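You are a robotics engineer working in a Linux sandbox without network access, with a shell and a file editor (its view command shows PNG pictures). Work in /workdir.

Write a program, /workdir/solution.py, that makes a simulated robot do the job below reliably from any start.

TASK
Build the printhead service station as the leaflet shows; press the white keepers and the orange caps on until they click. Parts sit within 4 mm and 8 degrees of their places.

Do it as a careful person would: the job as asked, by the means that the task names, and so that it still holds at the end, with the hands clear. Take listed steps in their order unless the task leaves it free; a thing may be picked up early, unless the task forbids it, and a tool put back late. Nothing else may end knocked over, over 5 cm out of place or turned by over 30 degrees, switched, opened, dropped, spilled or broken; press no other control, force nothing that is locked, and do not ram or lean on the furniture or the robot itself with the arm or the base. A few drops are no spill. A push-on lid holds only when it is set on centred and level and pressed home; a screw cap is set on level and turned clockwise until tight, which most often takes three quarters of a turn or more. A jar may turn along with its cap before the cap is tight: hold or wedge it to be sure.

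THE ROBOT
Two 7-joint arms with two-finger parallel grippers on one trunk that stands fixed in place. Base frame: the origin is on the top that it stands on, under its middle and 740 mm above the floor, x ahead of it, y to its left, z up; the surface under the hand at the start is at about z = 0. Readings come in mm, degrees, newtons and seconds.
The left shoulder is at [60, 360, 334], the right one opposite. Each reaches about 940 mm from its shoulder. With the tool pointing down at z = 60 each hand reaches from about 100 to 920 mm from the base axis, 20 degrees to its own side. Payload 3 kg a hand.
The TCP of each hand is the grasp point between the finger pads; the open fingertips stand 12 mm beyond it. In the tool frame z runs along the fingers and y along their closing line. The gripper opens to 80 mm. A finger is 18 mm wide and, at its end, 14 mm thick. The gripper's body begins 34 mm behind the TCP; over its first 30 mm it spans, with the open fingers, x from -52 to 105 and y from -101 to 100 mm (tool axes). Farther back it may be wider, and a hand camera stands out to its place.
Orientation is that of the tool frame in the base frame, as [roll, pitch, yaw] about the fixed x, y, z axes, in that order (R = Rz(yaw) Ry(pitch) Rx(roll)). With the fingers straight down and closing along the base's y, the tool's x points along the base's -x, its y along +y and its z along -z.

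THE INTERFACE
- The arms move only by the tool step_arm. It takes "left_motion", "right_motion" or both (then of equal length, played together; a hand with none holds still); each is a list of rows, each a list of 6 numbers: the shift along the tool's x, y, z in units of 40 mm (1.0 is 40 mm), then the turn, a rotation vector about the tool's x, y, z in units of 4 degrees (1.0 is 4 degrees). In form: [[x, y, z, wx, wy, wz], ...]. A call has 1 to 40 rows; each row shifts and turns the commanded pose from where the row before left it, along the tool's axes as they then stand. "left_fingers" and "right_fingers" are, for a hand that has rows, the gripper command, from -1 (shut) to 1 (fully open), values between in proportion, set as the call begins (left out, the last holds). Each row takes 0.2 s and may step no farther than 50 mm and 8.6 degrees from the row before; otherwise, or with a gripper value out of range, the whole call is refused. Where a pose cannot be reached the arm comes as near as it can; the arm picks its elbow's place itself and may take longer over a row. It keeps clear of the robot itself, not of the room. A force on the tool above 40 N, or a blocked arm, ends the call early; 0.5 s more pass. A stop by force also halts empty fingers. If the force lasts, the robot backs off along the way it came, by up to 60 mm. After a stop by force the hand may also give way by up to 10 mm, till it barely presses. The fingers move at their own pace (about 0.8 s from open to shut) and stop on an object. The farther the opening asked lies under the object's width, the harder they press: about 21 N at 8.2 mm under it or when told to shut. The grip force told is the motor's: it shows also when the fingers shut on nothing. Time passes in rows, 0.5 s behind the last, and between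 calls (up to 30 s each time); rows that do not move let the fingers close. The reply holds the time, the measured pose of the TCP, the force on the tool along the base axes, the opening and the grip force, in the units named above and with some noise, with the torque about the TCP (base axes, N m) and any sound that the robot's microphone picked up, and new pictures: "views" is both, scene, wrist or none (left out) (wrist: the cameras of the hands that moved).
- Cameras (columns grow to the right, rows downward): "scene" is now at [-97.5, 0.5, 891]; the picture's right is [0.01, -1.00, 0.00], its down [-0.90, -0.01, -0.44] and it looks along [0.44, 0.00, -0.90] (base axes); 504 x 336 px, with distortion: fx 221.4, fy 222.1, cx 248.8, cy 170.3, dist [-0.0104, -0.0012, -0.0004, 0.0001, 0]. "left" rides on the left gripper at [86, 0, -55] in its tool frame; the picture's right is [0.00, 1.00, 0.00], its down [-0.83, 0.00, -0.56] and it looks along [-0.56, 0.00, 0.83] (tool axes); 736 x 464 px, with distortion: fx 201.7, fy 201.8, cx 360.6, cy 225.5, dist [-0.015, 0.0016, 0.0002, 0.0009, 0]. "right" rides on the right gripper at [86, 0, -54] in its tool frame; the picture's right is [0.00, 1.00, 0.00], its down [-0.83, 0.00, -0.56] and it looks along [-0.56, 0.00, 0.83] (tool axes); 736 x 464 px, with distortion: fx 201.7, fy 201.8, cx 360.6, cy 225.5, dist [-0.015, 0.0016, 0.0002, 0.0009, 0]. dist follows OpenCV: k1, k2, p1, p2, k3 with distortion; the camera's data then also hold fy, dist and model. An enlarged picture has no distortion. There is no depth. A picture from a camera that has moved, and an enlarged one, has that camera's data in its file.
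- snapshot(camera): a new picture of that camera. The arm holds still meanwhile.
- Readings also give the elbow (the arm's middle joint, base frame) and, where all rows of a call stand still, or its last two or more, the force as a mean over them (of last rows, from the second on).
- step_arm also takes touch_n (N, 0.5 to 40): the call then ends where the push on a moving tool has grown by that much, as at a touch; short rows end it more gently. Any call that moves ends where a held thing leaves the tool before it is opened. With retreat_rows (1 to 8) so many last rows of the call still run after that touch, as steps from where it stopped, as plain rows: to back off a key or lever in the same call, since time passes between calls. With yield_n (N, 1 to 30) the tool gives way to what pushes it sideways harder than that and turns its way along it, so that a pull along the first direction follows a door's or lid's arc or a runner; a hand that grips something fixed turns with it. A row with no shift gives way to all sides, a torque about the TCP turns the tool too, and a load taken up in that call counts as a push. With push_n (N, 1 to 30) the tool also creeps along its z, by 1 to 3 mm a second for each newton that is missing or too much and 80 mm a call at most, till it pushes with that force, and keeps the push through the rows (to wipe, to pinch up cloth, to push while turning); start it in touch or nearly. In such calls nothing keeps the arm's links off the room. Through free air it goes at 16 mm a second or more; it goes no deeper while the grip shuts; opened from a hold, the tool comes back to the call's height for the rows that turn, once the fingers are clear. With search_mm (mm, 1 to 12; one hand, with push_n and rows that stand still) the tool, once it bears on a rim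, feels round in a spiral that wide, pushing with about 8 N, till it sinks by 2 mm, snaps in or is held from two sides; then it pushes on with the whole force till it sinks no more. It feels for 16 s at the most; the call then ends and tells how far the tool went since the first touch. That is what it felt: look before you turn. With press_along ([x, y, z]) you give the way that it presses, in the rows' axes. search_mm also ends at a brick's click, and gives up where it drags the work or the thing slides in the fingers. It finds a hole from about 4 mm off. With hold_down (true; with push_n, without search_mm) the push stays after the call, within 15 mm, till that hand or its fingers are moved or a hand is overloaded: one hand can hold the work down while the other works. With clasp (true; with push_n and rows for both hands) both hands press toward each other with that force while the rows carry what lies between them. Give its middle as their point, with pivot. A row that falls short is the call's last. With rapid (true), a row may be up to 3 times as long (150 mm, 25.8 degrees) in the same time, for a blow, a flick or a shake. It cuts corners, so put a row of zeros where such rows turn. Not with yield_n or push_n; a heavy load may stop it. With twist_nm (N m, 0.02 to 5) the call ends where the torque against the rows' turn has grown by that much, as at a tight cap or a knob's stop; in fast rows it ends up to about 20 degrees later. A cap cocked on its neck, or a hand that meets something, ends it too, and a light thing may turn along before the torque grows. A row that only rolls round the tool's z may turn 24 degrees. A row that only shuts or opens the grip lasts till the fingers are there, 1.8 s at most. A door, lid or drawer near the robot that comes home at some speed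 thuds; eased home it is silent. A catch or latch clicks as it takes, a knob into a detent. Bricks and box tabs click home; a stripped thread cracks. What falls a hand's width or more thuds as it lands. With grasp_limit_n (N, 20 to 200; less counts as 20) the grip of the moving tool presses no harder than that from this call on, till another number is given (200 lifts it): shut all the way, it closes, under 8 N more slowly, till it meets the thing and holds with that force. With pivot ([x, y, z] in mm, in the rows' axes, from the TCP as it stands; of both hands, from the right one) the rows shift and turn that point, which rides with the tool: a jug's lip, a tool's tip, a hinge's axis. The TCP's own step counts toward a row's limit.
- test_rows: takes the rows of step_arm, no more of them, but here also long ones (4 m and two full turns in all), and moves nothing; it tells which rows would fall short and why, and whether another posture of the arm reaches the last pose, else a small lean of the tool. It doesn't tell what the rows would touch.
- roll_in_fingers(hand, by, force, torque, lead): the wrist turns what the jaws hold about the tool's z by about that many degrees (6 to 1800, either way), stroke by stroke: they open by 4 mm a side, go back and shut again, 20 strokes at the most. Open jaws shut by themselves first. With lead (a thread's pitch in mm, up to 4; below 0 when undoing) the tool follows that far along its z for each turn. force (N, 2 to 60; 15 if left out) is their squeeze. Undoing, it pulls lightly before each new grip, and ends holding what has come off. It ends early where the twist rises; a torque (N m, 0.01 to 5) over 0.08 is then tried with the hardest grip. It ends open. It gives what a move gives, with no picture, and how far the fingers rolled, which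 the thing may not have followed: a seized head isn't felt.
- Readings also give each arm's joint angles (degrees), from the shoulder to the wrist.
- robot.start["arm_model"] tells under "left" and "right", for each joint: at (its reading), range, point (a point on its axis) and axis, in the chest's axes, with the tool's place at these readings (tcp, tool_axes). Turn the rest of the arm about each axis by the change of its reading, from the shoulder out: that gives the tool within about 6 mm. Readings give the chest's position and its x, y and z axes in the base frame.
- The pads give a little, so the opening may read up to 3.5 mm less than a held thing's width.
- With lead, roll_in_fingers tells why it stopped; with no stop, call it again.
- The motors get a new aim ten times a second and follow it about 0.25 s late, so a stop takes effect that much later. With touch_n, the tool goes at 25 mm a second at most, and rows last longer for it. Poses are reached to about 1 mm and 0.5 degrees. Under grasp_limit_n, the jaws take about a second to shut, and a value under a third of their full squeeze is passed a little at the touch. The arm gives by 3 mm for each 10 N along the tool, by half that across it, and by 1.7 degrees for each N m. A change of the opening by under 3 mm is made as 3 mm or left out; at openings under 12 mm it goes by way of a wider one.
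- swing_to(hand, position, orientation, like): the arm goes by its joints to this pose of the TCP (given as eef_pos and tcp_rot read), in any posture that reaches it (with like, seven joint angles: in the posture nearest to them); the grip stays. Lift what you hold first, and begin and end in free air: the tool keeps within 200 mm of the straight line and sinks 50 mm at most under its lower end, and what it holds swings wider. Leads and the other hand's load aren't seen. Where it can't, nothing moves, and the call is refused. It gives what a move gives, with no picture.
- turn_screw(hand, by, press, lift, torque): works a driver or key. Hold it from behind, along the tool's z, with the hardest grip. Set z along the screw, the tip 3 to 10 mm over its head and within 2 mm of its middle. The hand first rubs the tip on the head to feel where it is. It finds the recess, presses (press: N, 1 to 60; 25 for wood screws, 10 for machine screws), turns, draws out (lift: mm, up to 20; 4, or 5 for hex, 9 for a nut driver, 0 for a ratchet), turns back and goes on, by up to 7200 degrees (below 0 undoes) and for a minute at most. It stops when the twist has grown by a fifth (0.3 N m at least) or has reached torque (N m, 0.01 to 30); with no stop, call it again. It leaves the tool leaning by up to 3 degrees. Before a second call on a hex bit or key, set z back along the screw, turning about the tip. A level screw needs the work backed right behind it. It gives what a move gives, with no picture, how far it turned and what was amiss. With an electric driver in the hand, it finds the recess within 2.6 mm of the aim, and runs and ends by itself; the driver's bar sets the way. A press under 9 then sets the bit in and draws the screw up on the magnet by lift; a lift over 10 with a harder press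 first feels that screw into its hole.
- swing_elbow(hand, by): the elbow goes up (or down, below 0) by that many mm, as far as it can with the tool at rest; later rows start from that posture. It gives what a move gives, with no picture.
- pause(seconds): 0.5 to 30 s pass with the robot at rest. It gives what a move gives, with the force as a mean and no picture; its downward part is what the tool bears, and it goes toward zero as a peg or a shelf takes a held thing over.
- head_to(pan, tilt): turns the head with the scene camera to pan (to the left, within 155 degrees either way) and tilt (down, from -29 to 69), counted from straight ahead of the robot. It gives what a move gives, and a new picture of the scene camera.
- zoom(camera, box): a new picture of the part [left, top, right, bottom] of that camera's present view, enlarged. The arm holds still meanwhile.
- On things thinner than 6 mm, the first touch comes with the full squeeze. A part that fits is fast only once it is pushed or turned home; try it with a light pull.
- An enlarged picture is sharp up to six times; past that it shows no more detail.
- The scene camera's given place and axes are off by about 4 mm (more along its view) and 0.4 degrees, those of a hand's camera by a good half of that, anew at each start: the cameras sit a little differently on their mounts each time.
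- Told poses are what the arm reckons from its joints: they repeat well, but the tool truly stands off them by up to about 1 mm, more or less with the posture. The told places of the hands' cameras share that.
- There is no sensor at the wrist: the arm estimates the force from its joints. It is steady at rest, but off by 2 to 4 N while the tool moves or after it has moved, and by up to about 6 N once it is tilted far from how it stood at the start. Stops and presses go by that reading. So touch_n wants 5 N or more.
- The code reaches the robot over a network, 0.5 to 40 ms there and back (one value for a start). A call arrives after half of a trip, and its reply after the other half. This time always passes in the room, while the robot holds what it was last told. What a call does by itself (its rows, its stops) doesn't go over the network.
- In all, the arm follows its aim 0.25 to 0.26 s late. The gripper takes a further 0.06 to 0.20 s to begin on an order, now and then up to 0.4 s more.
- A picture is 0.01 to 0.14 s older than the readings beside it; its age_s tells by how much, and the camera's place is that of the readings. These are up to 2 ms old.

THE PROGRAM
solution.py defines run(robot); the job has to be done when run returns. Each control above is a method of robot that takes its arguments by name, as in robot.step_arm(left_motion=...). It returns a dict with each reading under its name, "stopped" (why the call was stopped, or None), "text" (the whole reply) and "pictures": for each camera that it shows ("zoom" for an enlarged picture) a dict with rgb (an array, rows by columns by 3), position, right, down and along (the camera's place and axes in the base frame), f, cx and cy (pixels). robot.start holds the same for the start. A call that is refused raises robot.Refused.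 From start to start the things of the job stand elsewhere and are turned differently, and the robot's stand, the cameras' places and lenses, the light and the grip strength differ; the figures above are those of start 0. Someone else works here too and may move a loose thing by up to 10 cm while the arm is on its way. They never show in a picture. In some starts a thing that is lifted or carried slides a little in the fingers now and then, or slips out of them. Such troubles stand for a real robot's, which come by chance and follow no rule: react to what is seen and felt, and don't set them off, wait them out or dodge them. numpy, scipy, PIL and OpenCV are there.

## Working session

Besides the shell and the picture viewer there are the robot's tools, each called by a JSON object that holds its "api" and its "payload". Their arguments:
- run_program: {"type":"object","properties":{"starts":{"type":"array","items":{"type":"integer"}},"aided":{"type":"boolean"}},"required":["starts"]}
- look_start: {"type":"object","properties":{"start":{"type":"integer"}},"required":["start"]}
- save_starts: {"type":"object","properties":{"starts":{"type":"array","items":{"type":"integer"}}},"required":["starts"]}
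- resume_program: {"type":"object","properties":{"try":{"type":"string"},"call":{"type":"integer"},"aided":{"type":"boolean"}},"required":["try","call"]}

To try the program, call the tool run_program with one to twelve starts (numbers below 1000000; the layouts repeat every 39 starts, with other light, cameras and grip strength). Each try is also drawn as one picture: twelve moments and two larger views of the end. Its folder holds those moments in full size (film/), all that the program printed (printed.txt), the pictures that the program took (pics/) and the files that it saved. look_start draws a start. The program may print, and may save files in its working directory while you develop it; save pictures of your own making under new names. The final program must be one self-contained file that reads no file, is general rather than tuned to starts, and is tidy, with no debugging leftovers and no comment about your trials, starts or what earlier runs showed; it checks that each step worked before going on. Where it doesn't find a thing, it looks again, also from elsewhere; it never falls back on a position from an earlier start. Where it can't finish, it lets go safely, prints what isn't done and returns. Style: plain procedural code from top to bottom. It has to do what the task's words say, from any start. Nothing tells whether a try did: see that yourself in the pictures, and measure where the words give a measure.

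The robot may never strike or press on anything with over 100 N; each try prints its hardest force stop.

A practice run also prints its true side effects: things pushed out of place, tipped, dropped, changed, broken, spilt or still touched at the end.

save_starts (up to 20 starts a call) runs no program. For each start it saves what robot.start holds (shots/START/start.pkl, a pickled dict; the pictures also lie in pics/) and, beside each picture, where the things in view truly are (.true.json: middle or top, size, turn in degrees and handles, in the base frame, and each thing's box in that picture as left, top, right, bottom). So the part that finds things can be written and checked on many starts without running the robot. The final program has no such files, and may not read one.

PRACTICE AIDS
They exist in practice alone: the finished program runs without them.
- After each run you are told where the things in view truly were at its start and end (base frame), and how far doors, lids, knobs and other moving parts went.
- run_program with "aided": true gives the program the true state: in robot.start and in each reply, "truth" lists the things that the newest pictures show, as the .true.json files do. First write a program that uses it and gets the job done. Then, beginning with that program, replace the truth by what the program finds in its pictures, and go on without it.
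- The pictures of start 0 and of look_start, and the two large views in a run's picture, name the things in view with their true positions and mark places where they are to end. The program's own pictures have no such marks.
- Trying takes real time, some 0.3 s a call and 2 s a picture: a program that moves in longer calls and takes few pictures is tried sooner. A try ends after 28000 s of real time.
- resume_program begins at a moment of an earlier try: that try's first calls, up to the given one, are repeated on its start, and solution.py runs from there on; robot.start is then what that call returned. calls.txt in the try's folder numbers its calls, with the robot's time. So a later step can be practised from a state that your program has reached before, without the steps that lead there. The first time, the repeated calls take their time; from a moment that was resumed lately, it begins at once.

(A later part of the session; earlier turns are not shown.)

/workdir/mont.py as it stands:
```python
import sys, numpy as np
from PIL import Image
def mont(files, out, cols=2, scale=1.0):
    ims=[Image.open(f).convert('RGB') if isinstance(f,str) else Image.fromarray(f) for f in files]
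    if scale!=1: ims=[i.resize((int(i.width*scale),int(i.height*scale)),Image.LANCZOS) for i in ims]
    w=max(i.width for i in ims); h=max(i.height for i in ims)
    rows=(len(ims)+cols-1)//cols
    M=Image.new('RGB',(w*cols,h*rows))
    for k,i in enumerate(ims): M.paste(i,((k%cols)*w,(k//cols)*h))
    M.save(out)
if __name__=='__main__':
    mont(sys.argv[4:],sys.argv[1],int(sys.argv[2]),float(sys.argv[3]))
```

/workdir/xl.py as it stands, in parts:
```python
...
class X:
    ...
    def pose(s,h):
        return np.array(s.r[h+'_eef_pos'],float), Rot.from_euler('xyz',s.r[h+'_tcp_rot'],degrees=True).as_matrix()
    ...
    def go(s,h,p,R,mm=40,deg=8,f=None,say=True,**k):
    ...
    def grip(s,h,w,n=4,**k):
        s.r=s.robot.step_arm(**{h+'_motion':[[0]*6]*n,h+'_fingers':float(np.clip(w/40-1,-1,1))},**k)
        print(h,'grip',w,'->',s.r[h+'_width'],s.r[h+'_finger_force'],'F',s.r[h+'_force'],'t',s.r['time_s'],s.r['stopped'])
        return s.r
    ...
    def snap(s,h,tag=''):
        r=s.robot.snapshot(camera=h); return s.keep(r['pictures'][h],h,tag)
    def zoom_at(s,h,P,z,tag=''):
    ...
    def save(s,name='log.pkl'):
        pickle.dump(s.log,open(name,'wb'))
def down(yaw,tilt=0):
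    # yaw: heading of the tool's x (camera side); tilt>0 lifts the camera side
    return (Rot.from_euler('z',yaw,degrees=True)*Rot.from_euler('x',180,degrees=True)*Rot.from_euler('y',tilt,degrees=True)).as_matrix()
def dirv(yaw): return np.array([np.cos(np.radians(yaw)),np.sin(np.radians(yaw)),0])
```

View /workdir/tmp/a.png

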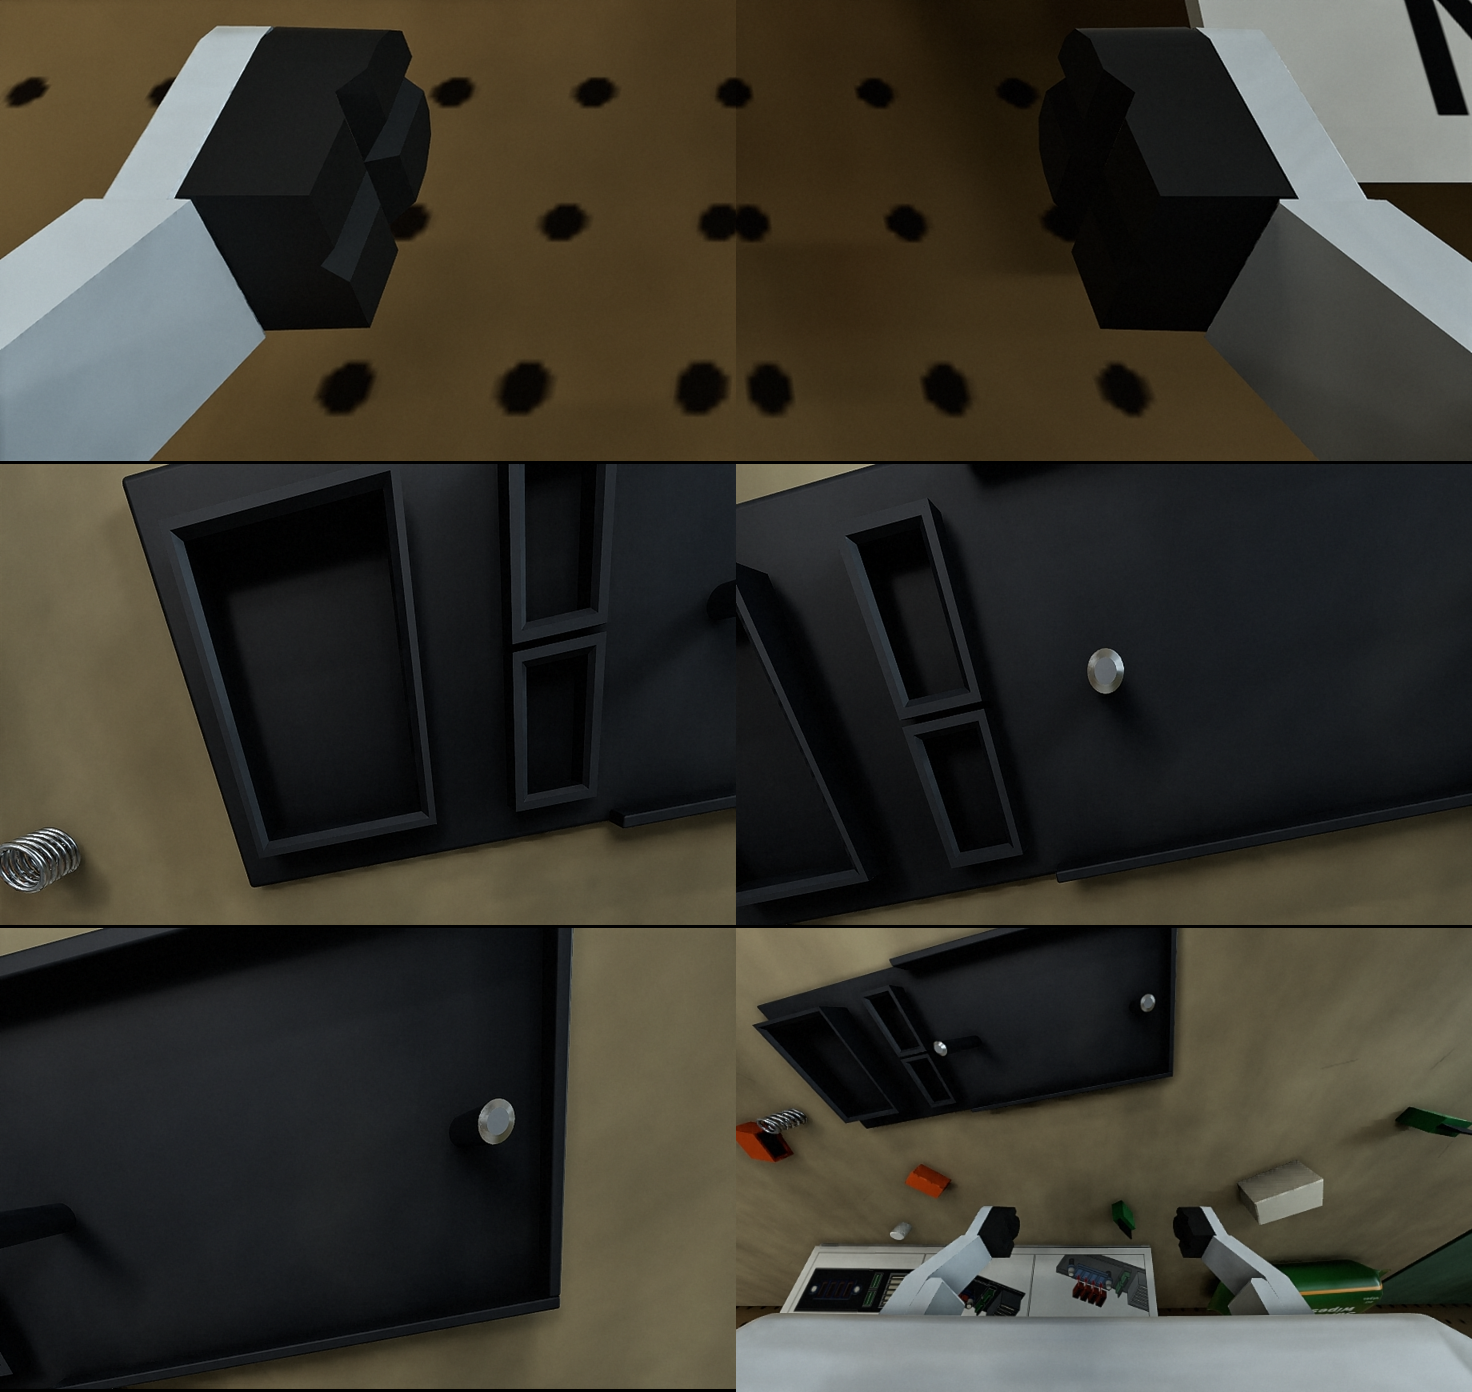

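View /workdir/tmp/b.png

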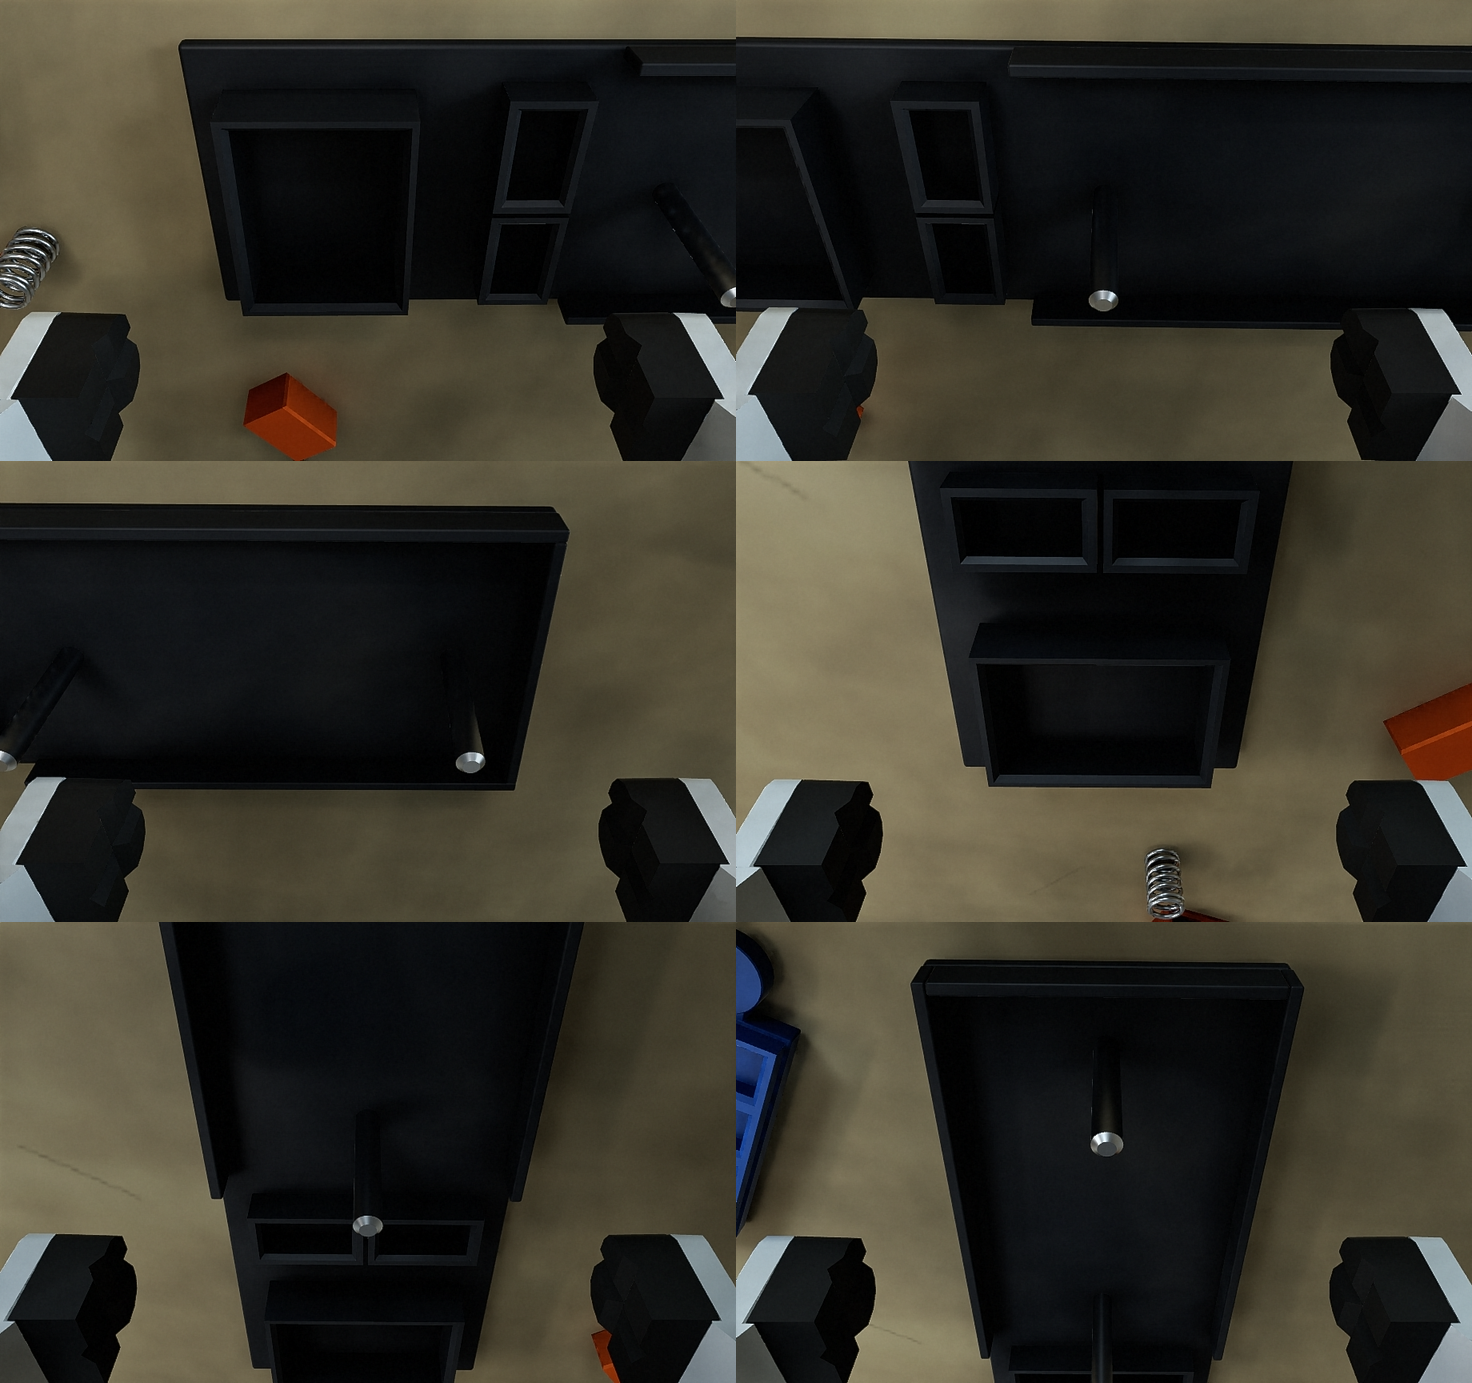

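View /workdir/tmp/c.png

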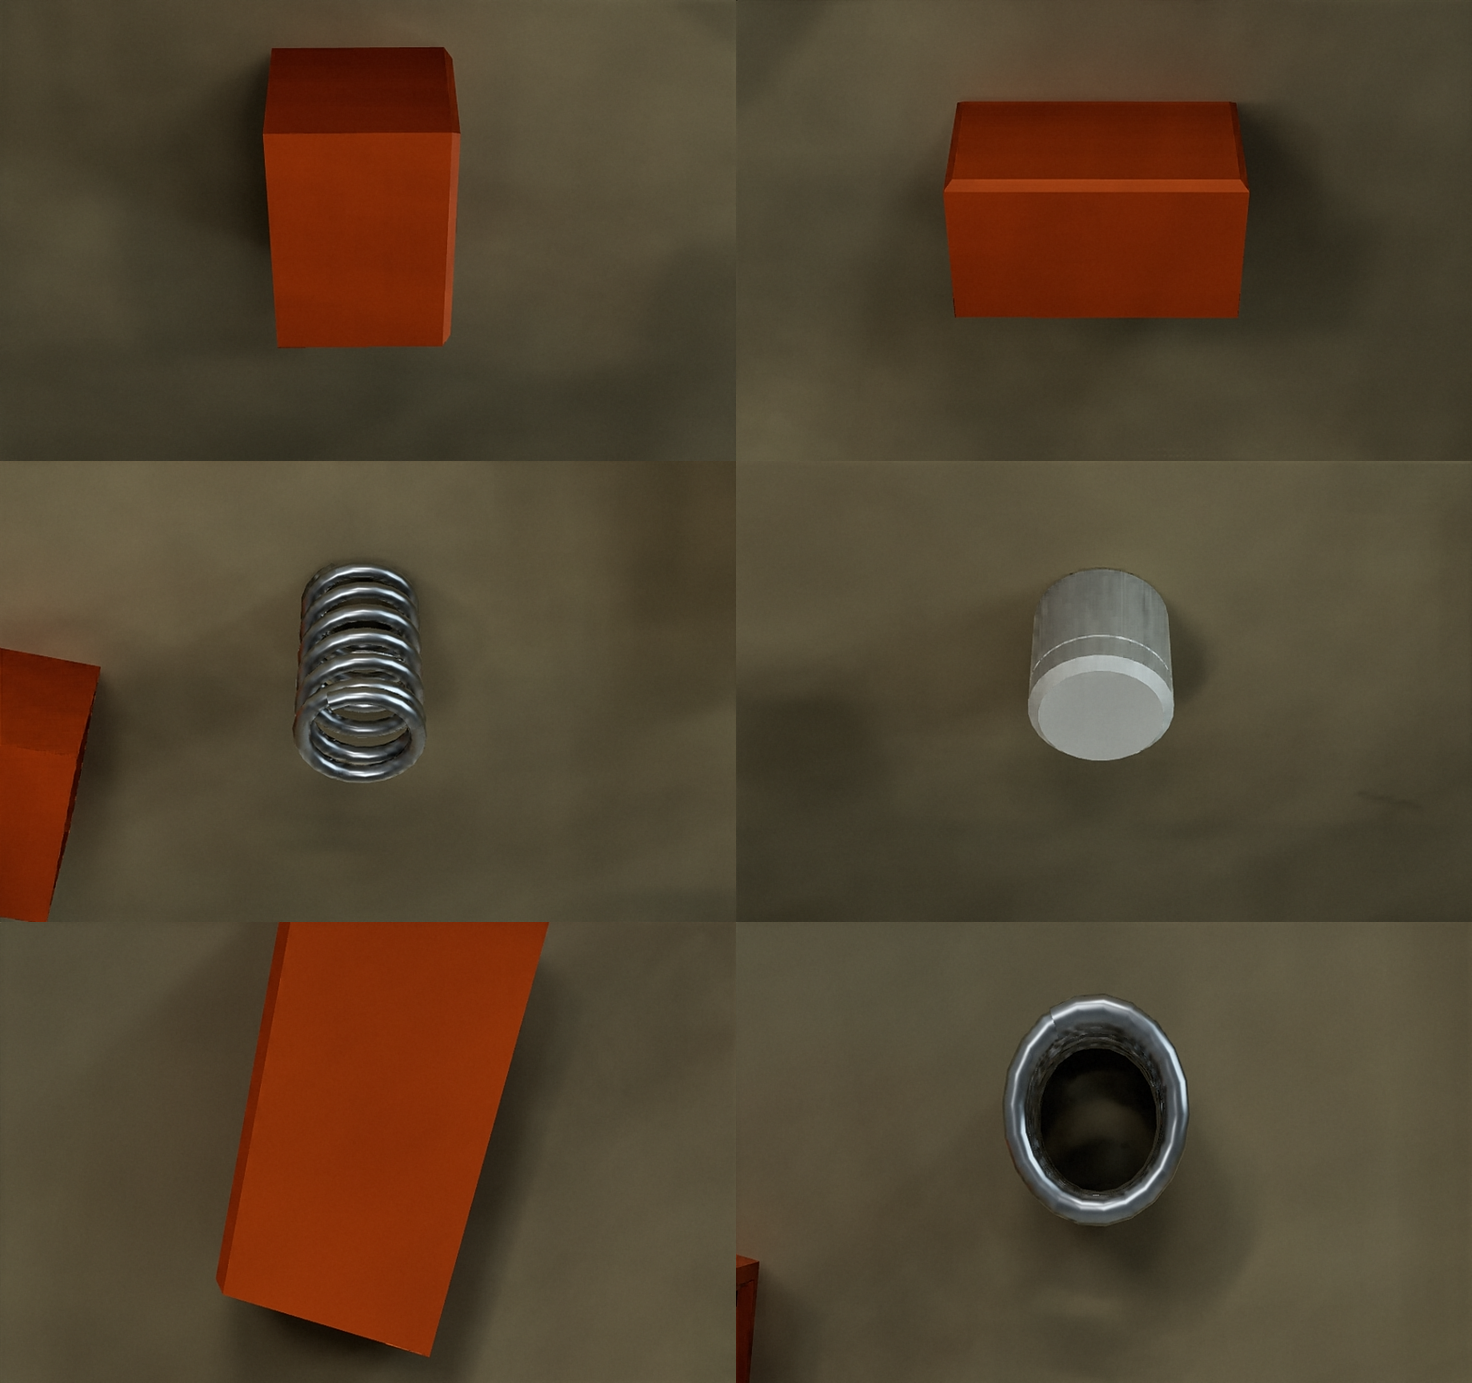

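```bash
cd /workdir; cat > solution.py <<'EOF'
import sys; sys.path.insert(0,'/workdir')
from xl import *
import os,time
def run(robot):
    x=X(robot)
    h='left'
    x.zoom_at(h,[560.5,180-40,290.9],6,'fingL'); x.zoom_at(h,[560.5,180+40,290.9],6,'fingR')
    x.go(h,[380,200,250],down(180))
    for name,P,yaws,z,zz in (('pad',[360,235,14],(212,122),4,55),('wiper',[396,95,16],(124,214),6,55),('hood',[94,150,17],(179,),3,60),('sled',[121,42,6],(163,),2,45)):
        P=np.array(P,float)
        for yaw in yaws:
            x.go(h,P*[1,1,0]+[0,0,110]-dirv(yaw)*10,down(yaw))
            x.go(h,P*[1,1,0]+[0,0,zz]-dirv(yaw)*10,down(yaw))
            x.zoom_at(h,P,z,name)
            if name in('sled','hood'):
                x.go(h,P*[1,1,0]+[0,0,zz+20]-dirv(yaw)*80,down(yaw))
                x.zoom_at(h,P,z,name+'top')
            x.go(h,P*[1,1,0]+[0,0,110],down(yaw))
    x.go(h,[300,100,150],down(180))
    for k in range(3):
        x.r=robot.pause(seconds=0.5); print(x.r['left_eef_pos'],x.r['left_tcp_rot'])
    print(x.r['text'])
    for k in range(5):
        x.go(h,[300,100,150],down(180))
    for k in range(4):
        x.r=robot.step_arm(left_motion=[[0]*6]*2); print('zero',x.r['left_eef_pos'],x.r['left_tcp_rot'])
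    for k in range(6):
        x.r=robot.step_arm(left_motion=[[0.3/40,0,0,0,0,0]]); print('x.3',x.r['left_eef_pos'],x.r['left_tcp_rot'])
    for k in range(6):
        x.r=robot.step_arm(left_motion=[[0,(-1)**k*1,0,0,0,0]]); print('y40',x.r['left_eef_pos'],x.r['left_tcp_rot'])
    # look at the left hand with the right camera
    x.go(h,[380,100,250],down(180))
    x.go('right',[400,-300,290],down(180))
    x.go('right',[380,-150,290],down(270,-0))
    x.go('right',[380,-120,250],down(270,-0)@Rot.from_euler('y',-40,degrees=True).as_matrix())
    x.snap('right'); x.zoom_at('right',[350,100,290],2.2,'hand')
    x.save()
EOF
```

```text
(no output)
```

{"api": "run_program", "payload": {"starts": [0], "aided": true}}

```text
start 0: the program ran to its end; ended at 60 s after 62 calls; force stops 0; side effects: none; picture: runs/005_start0/film.png
truly, at the start (base frame, mm): station chassis middle [239.0, -8.0, 21.0], turned 101.0 degrees; waste ink pad middle [360.0, 235.0, 14.0], turned -148.0 degrees; spittoon hood middle [94.0, 150.0, 17.0], turned -91.0 degrees; nozzle wiper middle [288.0, 319.0, 16.0], turned -9.0 degrees; nozzle wiper middle [396.0, 95.0, 16.0], turned -56.0 degrees; cap sled middle [121.0, 42.0, 6.0], turned -107.0 degrees; post keeper middle [407.0, -31.0, 7.0], turned -72.0 degrees; post keeper middle [429.0, -156.0, 7.0], turned -101.0 degrees; nozzle cap middle [311.0, -208.0, 7.0], turned -105.0 degrees; nozzle cap middle [353.0, -88.0, 7.0], turned 136.0 degrees; nozzle cap middle [12.0, -200.0, 7.0], turned 22.0 degrees; nozzle cap middle [96.0, -164.0, 7.0], turned -77.0 degrees; pack of surface wipes middle [551.0, 345.0, 27.0], turned -83.0 degrees; leaflet middle [560.0, -75.0, 133.0], turned -90.0 degrees
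truly, at the end (base frame, mm): station chassis middle [239.0, -8.0, 21.0], turned 101.0 degrees; waste ink pad middle [360.0, 235.0, 14.0], turned -148.0 degrees; spittoon hood middle [94.0, 150.0, 17.0], turned -91.0 degrees; nozzle wiper middle [288.0, 319.0, 16.0], turned -9.0 degrees; nozzle wiper middle [396.0, 95.0, 16.0], turned -56.0 degrees; cap sled middle [121.0, 42.0, 6.0], turned -107.0 degrees; post keeper middle [407.0, -31.0, 7.0], turned -72.0 degrees; post keeper middle [429.0, -156.0, 7.0], turned -101.0 degrees; nozzle cap middle [311.0, -208.0, 7.0], turned -105.0 degrees; nozzle cap middle [353.0, -88.0, 7.0], turned 136.0 degrees; nozzle cap middle [12.0, -200.0, 7.0], turned 22.0 degrees; nozzle cap middle [96.0, -164.0, 7.0], turned -77.0 degrees; leaflet middle [560.0, -75.0, 133.0], turned -90.0 degrees; pack of surface wipes middle [551.0, 345.0, 27.0], turned -83.0 degrees
ef_pos: [584.7, -353.8, 286.0]
right_tcp_rot: [-180.0, 0.0, -180.0]
right_force: [0.1, 1.4, 0.9]
right_mean force: [-0.1, 1.39, 0.99]
right_moment: [-0.23, -0.01, -0.05]
right_width: 79.9
right_finger_force: 0.1
right_joint angles: [0.2, -0.9, 0.5, 126.8, 0.0, 54.1, 0.7]
right_elbow: [137.9, -359.0, 651.1]
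chest position: [-0.1, 0.0, 333.9]
chest axes: [[1.0, 0.0, 0.0], [0.0, 1.0, 0.0], [0.0, 0.0, 1.0]]
head pan, tilt: [0.5, 64.0]
left go [300 100 150] err [ 0.3  0.4 -0.3] [-0.1  0.2  0.1] F [0.9, -1.0, -2.0] w 79.9 q [34.5, -12.0, 14.2, 164.2, 6.4, 27.8, 42.5] t 36.4 None
left go [300 100 150] err [ 0.3 -0.3  0.4] [-0.1 -0.3 -0.4] F [1.1, 0.6, -2.4] w 79.9 q [34.3, -12.1, 14.6, 164.4, 5.9, 27.4, 43.7] t 37.2 None
left go [300 100 150] err [-0.7 -0.3  0.2] [-0.1  0.2  0.2] F [1.5, -0.4, -1.1] w 79.9 q [34.6, -12.1, 14.3, 164.3, 6.5, 27.9, 42.7] t 37.9 None
left go [300 100 150] err [ 0.6 -0.1  0. ] [0.4 0.2 0.1] F [1.5, 0.1, -2.1] w 79.9 q [34.8, -12.1, 13.9, 164.4, 7.2, 27.3, 41.9] t 38.7 None
left go [300 100 150] err [-1.   0.3  0. ] [-0.1 -0.3 -0.4] F [1.5, -0.8, -0.5] w 79.9 q [34.3, -12.3, 14.7, 164.6, 6.0, 27.3, 43.7] t 39.4 None
zero [299.9, 100.4, 149.8] [179.9, 0.3, -179.6]
zero [299.9, 100.4, 149.8] [179.9, 0.3, -179.6]
zero [299.9, 100.4, 149.8] [179.9, 0.3, -179.6]
zero [299.9, 100.4, 149.8] [179.9, 0.3, -179.6]
x.3 [299.9, 100.4, 149.8] [179.9, 0.3, -179.6]
x.3 [298.7, 100.6, 149.8] [179.9, 0.3, -179.6]
x.3 [298.8, 100.6, 149.9] [179.9, 0.3, -179.6]
x.3 [298.8, 100.6, 149.9] [179.9, 0.3, -179.6]
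x.3 [298.8, 100.6, 149.9] [179.9, 0.3, -179.6]
x.3 [297.9, 100.5, 149.8] [179.9, 0.3, -179.6]
y40 [298.0, 140.4, 150.2] [-179.9, 0.3, -179.7]
y40 [297.3, 99.9, 149.8] [179.7, 0.3, -179.6]
y40 [297.4, 140.4, 149.9] [-179.9, 0.3, -179.7]
y40 [297.7, 99.8, 149.4] [179.7, 0.3, -179.6]
y40 [297.6, 139.7, 149.7] [-179.9, 0.4, -179.7]
y40 [297.9, 100.0, 149.2] [179.7, 0.3, -179.6]
left go [380 100 250] err [0.2 0.3 0.5] [-0.   0.2  0.2] F [1.4, 0.2, -2.1] w 79.9 q [31.2, -16.8, 7.9, 149.8, 3.2, 47.1, 36.4] t 53.5 None
right go [ 400 -300  290] err [ 0.5  0.1 -0.6] [ 0.  -0.1 -0. ] F [0.8, 0.3, 0.6] w 79.9 q [5.0, -33.9, 5.1, 157.7, 3.4, 56.0, 7.3] t 55.2 None
right go [ 380 -150  290] err [-0.3  0.8  0.5] [-0.2 -0.1 -0.3] F [-0.8, -0.7, 0.7] w 79.9 q [32.0, -26.1, 1.4, 151.7, 0.9, 54.5, -57.7] t 58.1 None
right go [ 380 -120  250] err [ 0.4 -0.2 -0.3] [ 0.13 -0.1   0.15] F [1.7, -1.1, 1.5] w 79.9 q [56.7, -26.6, -27.9, 162.6, 50.1, 29.4, -102.6] t 59.7 None
```

```bash
cd /workdir; head -32 runs/005_start0/printed.txt | cut -c1-170; cd runs/005_start0/pics; python3 /workdir/mont.py /workdir/tmp/a.png 2 1 $(ls *zoom.png | sed -n '3,10p'); python3 /workdir/mont.py /workdir/tmp/b.png 2 1 $(ls *zoom.png | sed -n '1,2p;11p') $(ls *right.png | tail -1)
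```

```text
left go [380 200 250] err [-0.3  0.2 -0.1] [ 0.  -0.1 -0. ] F [0.9, -0.3, -1.3] w 79.9 q [19.3, -27.4, 7.7, 159.2, 4.7, 48.0, 23.0] t 1.9 None
left go [368.5 240.3 110. ] err [-0.08 -0.4   0.1 ] [ 0.   0.2 -0.1] F [0.5, -2.0, -0.4] w 79.9 q [10.0, -6.5, 12.6, 168.4, 5.1, 18.0, 49.8] t 3.4 None
left go [368.5 240.3  55. ] err [ 0.22 -0.1   0.5 ] [-0.1  0.1 -0.1] F [-2.5, -1.2, -0.9] w 79.9 q [9.9, 7.6, 8.4, 166.6, -10.3, 6.0, 60.5] t 4.3 None
left go [360. 235. 110.] err [ 0.   0.4 -0.1] [0.2 0.  0.3] F [1.3, 1.3, -1.6] w 79.9 q [8.2, -7.5, 16.4, 169.6, 7.3, 17.5, 49.2] t 5.5 None
left go [365.3 226.5 110. ] err [-0.3  -0.22 -0.6 ] [-0.1  0.  -0.2] F [1.0, 0.3, -1.5] w 79.9 q [18.6, -6.0, 5.6, 168.2, 1.7, 17.7, -35.2] t 8.6 None
left go [365.3 226.5  55. ] err [ 0.4   0.58 -0.1 ] [-0.1  0.  -0.1] F [0.8, -0.4, -0.8] w 79.9 q [18.6, 7.9, 3.4, 166.4, -5.7, 5.7, -30.2] t 9.5 None
left go [360. 235. 110.] err [-0.4  0.   0.7] [-0.1 -0.2 -0.2] F [1.3, -0.1, -3.5] w 79.9 q [16.5, -7.5, 7.0, 169.8, 3.0, 17.5, -37.2] t 10.5 None
left go [401.6  86.7 110. ] err [-1.09 -1.51 -1.  ] [-0.1  0.4  0.2] F [0.3, -0.3, -2.5] w 79.9 q [23.3, 7.8, 14.8, 149.1, -5.4, 23.9, -13.4] t 11.9 None
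left go [401.6  86.7  55. ] err [ 0.31  0.49 -0.2 ] [0.3 0.1 0.2] F [0.4, -0.6, 0.5] w 79.9 q [25.0, 17.5, 11.2, 147.8, -11.6, 15.5, -9.3] t 12.8 None
left go [396.  95. 110.] err [-0.9  0.4  0.2] [-0.1 -0.4  0.2] F [0.7, -1.0, -3.1] w 79.9 q [21.4, 6.2, 16.0, 151.6, -4.5, 22.2, -14.7] t 13.8 None
left go [404.3 100.6 110. ] err [ 0.71 -0.49 -0.1 ] [-0.1  0.  -0.4] F [-0.3, 0.8, -1.1] w 79.9 q [29.6, 6.7, 7.1, 150.4, -2.2, 23.1, 73.0] t 16.8 None
left go [404.3 100.6  55. ] err [ 0.31  0.01 -0.1 ] [-0.3  0.1  0.2] F [2.1, 0.4, -1.6] w 79.9 q [33.0, 16.5, 3.2, 149.0, -3.5, 14.8, 73.3] t 17.7 None
left go [396.  95. 110.] err [-0.5  0.1  0. ] [ 0.1 -0.2  0.1] F [1.3, -0.3, -4.1] w 79.9 q [33.4, 6.0, 4.6, 151.4, -1.7, 22.4, 73.5] t 18.7 None
left go [104.  149.8 110. ] err [ 82.3  -16.23  -0.6 ] [  0.08  -0.21 -10.  ] F [0.7, -0.2, 0.1] w 79.9 q [4.0, -73.2, 90.4, 173.7, 88.5, 73.1, 19.6] t 21.6 None
left go [104.  149.8  60. ] err [ 79.5  -16.13  47.7 ] [ 0.  -0.  -9.5] F [2.2, -1.9, -1.0] w 79.9 q [4.7, -75.9, 91.6, 173.8, 90.1, 75.8, 19.5] t 22.4 None
left go [174.  148.6  80. ] err [  8.51 -14.6   22.7 ] [ 0.01  0.2  -8.3 ] F [1.0, -0.3, 0.1] w 79.9 q [4.2, -73.0, 92.2, 173.7, 90.3, 73.1, 18.0] t 23.2 None
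left go [ 94. 150. 110.] err [ 86.5 -16.7  -7.3] [-0.29  0.12 -8.  ] F [1.3, 0.3, -0.5] w 79.9 q [4.7, -73.0, 92.1, 173.7, 89.9, 73.1, 18.4] t 24.0 None
left go [130.6  39.1 110. ] err [15.24 29.02 -1.5 ] [-0.11 -0.09 -7.1 ] F [2.5, 0.2, -2.0] w 79.9 q [6.1, -73.7, 92.0, 165.5, 87.7, 73.7, 11.4] t 25.1 None
left go [130.6  39.1  45. ] err [-0.26  0.12 -0.3 ] [ 0.   0.2 -0.1] F [0.4, -0.5, -3.0] w 79.9 q [61.7, 10.7, 9.5, 165.8, -23.4, 4.1, 77.4] t 28.8 None
left go [197.5  18.6  65. ] err [-0.6   0.49  0.  ] [ 0. -0.  0.] F [0.6, 0.5, -2.1] w 79.9 q [46.6, 9.1, 17.9, 160.7, -14.6, 11.0, 61.6] t 29.8 None
left go [121.  42. 110.] err [ 0.1 -0.2  0.4] [ 0.1 -0.3  0. ] F [0.9, -0.5, -1.0] w 79.9 q [53.2, -8.4, 29.9, 169.7, 12.9, 17.8, 53.6] t 31.0 None
left go [300 100 150] err [ 0.9 -0.3 -0.9] [-0.1  0.4  0.1] F [-0.1, -1.3, -0.7] w 79.9 q [34.5, -11.6, 14.1, 164.0, 6.6, 27.8, 42.4] t 32.6 None
[300.4, 99.3, 149.0] [179.9, -0.2, 179.8]
[300.4, 99.3, 149.0] [179.9, -0.2, 179.8]
[300.4, 99.3, 149.0] [179.9, -0.2, 179.8]
time_s: 35.7
left_eef_pos: [300.4, 99.3, 149.0]
left_tcp_rot: [179.9, -0.2, 179.8]
left_force: [0.4, -1.2, -0.2]
left_mean force: [0.43, -1.23, -0.09]
left_moment: [0.12, 0.13, -0.03]
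left_width: 79.9
```

View /workdir/tmp/a.png

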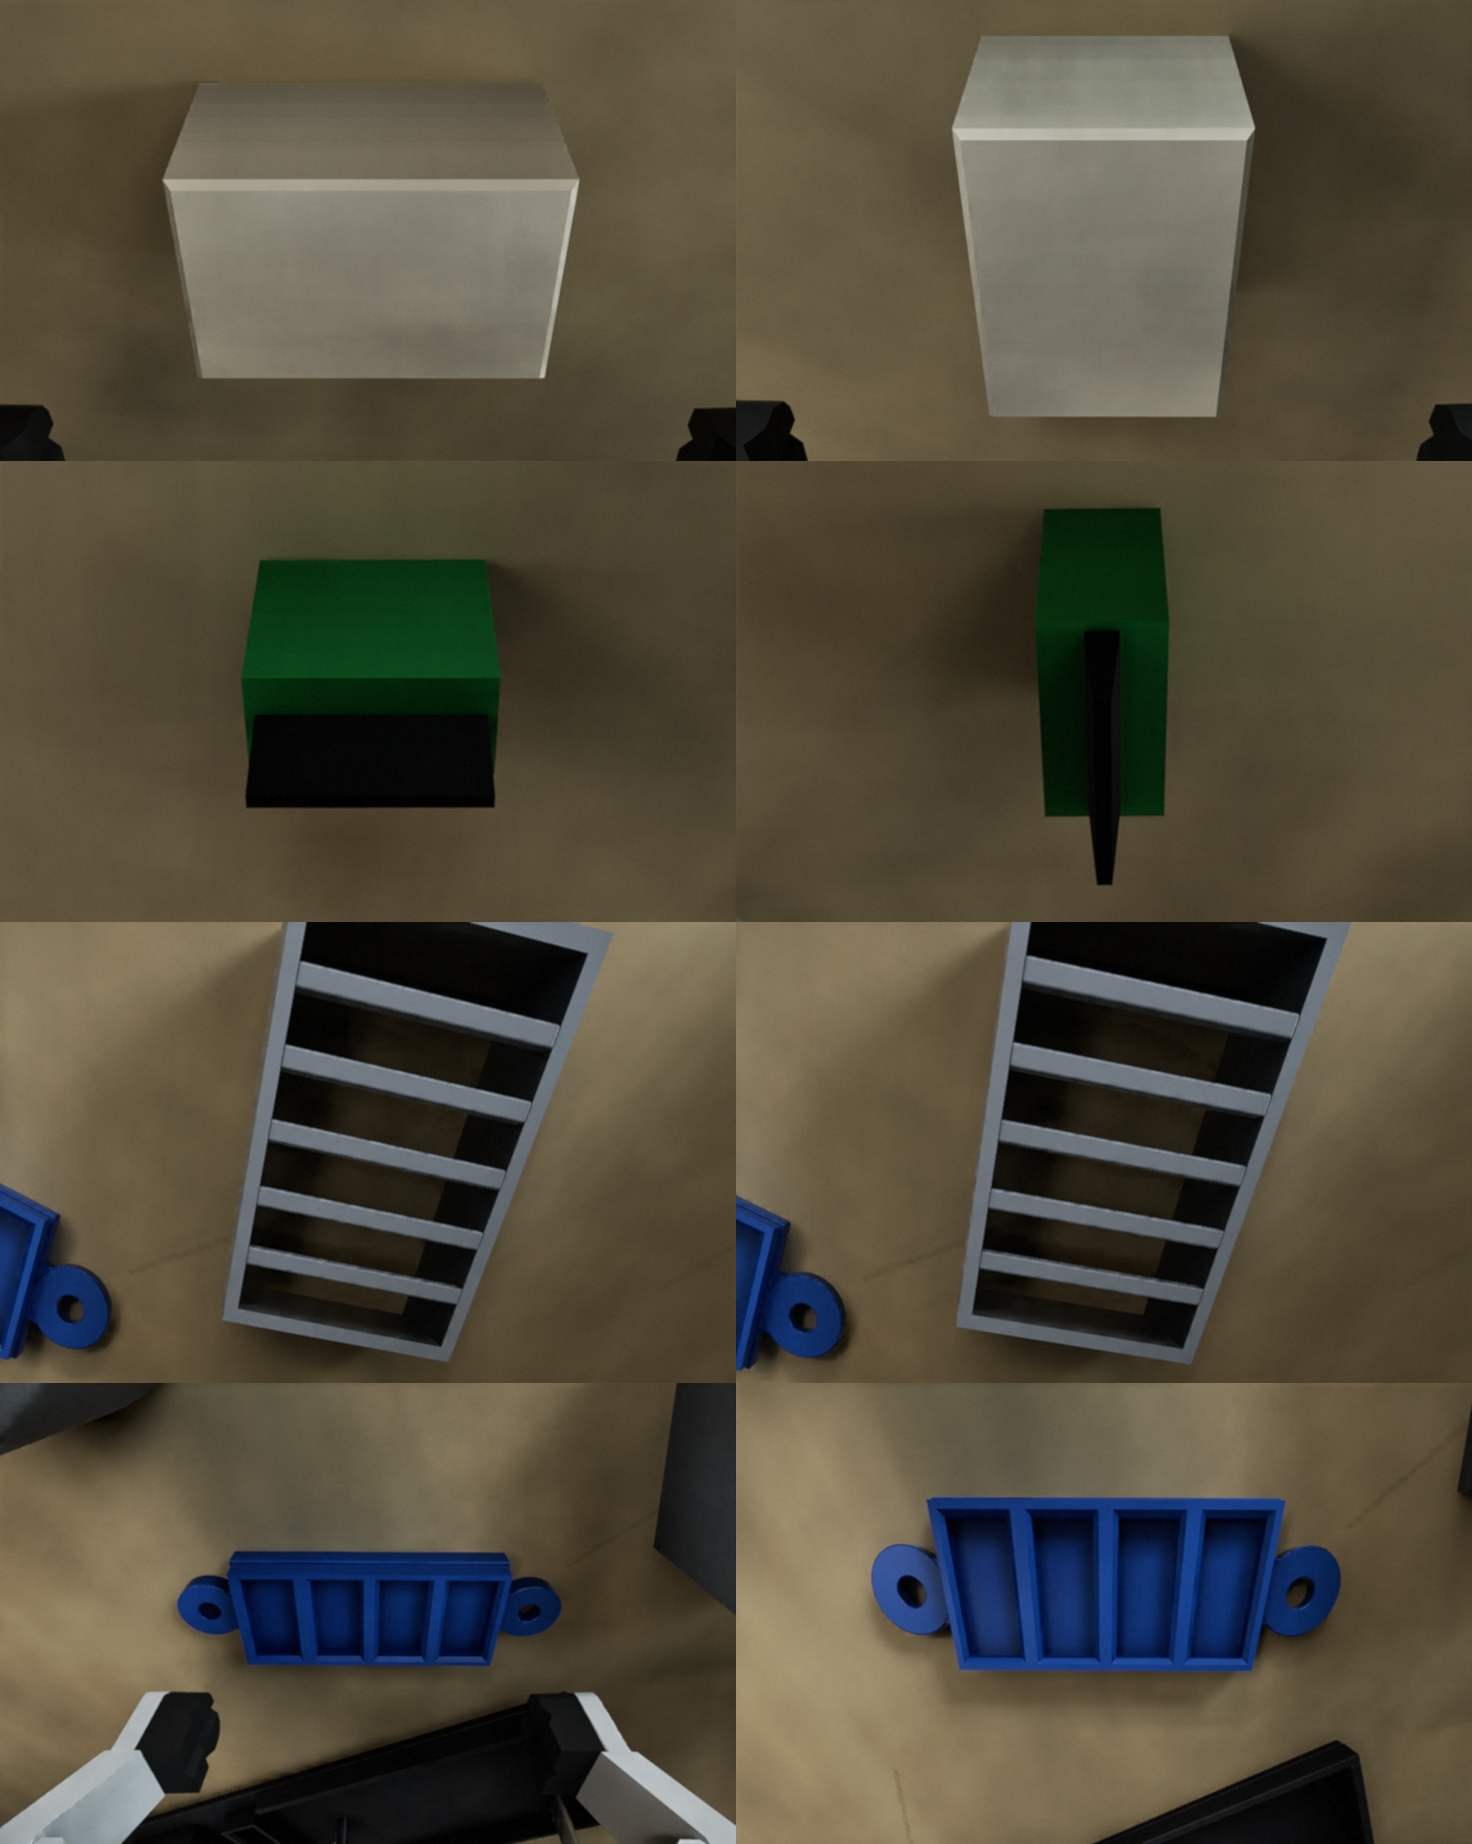

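View /workdir/tmp/b.png

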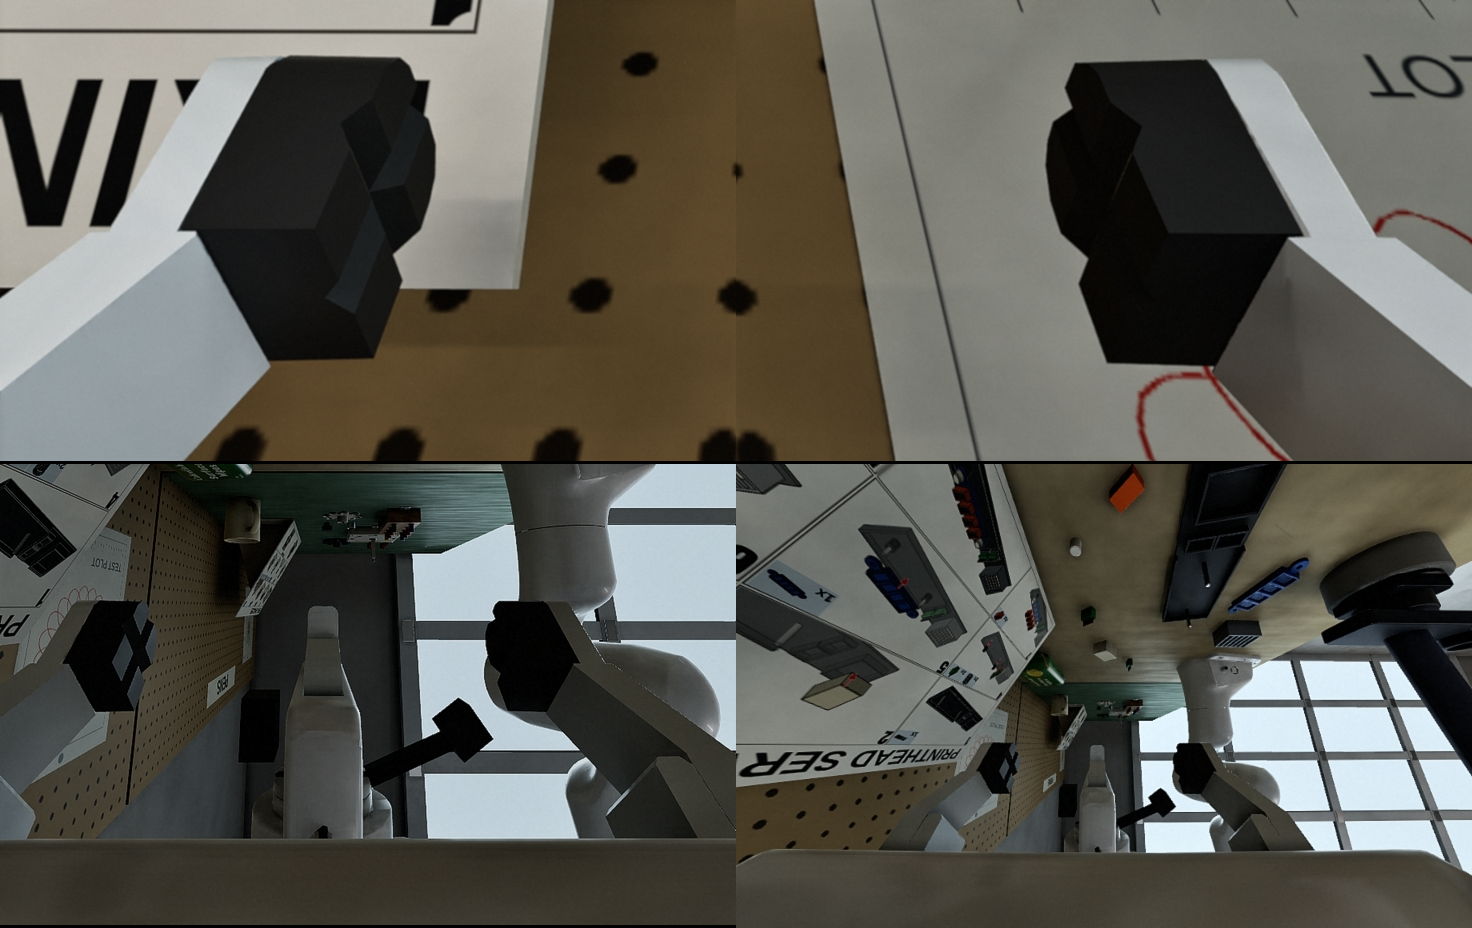

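```bash
cd /workdir; cat > solution.py <<'EOF'
import sys; sys.path.insert(0,'/workdir')
from xl import *
import os,time
def run(robot):
    x=X(robot)
    for h,y in (('left',330),('right',-330)):
        x.go(h,[450,y,250],down(180))
        x.go(h,[400,y,150],down(180,30))
        for w in (80,50,24):
            x.grip(h,w,6)
            p,R=x.pose(h)
            if w>30:
                for s in (-1,1): x.zoom_at(h,p+R@[0,s*(w/2+8),-3],5,f'fing{w}_{s}')
            else: x.zoom_at(h,p+R@[0,0,-3],5,f'fing{w}_0')
        x.grip(h,80,6); p,R=x.pose(h); x.zoom_at(h,p+R@[0,0,-10],2,'fingall')
    # side view of the left hand from the right camera
    x.go('left',[330,130,260],down(180))
    Rr=down(270)@Rot.from_euler('y',-55.8,degrees=True).as_matrix()
    c=np.array([330,-200,275.])
    x.go('right',[380,-330,260],down(270))
    x.go('right',c-Rr@[85.5,0,-54.3]+[0,0,0],Rr)
    x.snap('right','side'); x.zoom_at('right',[310,130,295],3.5,'side')
    x.go('left',[330,170,260],down(270))
    x.zoom_at('right',[330,170,295],3,'front')
    x.zoom_at('right',[330,170,270],6,'front')
    x.go('left',[330,170,260],down(230))
    x.zoom_at('right',[330,170,270],6,'diag')
    x.save()
EOF
```

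```text
(no output)
```

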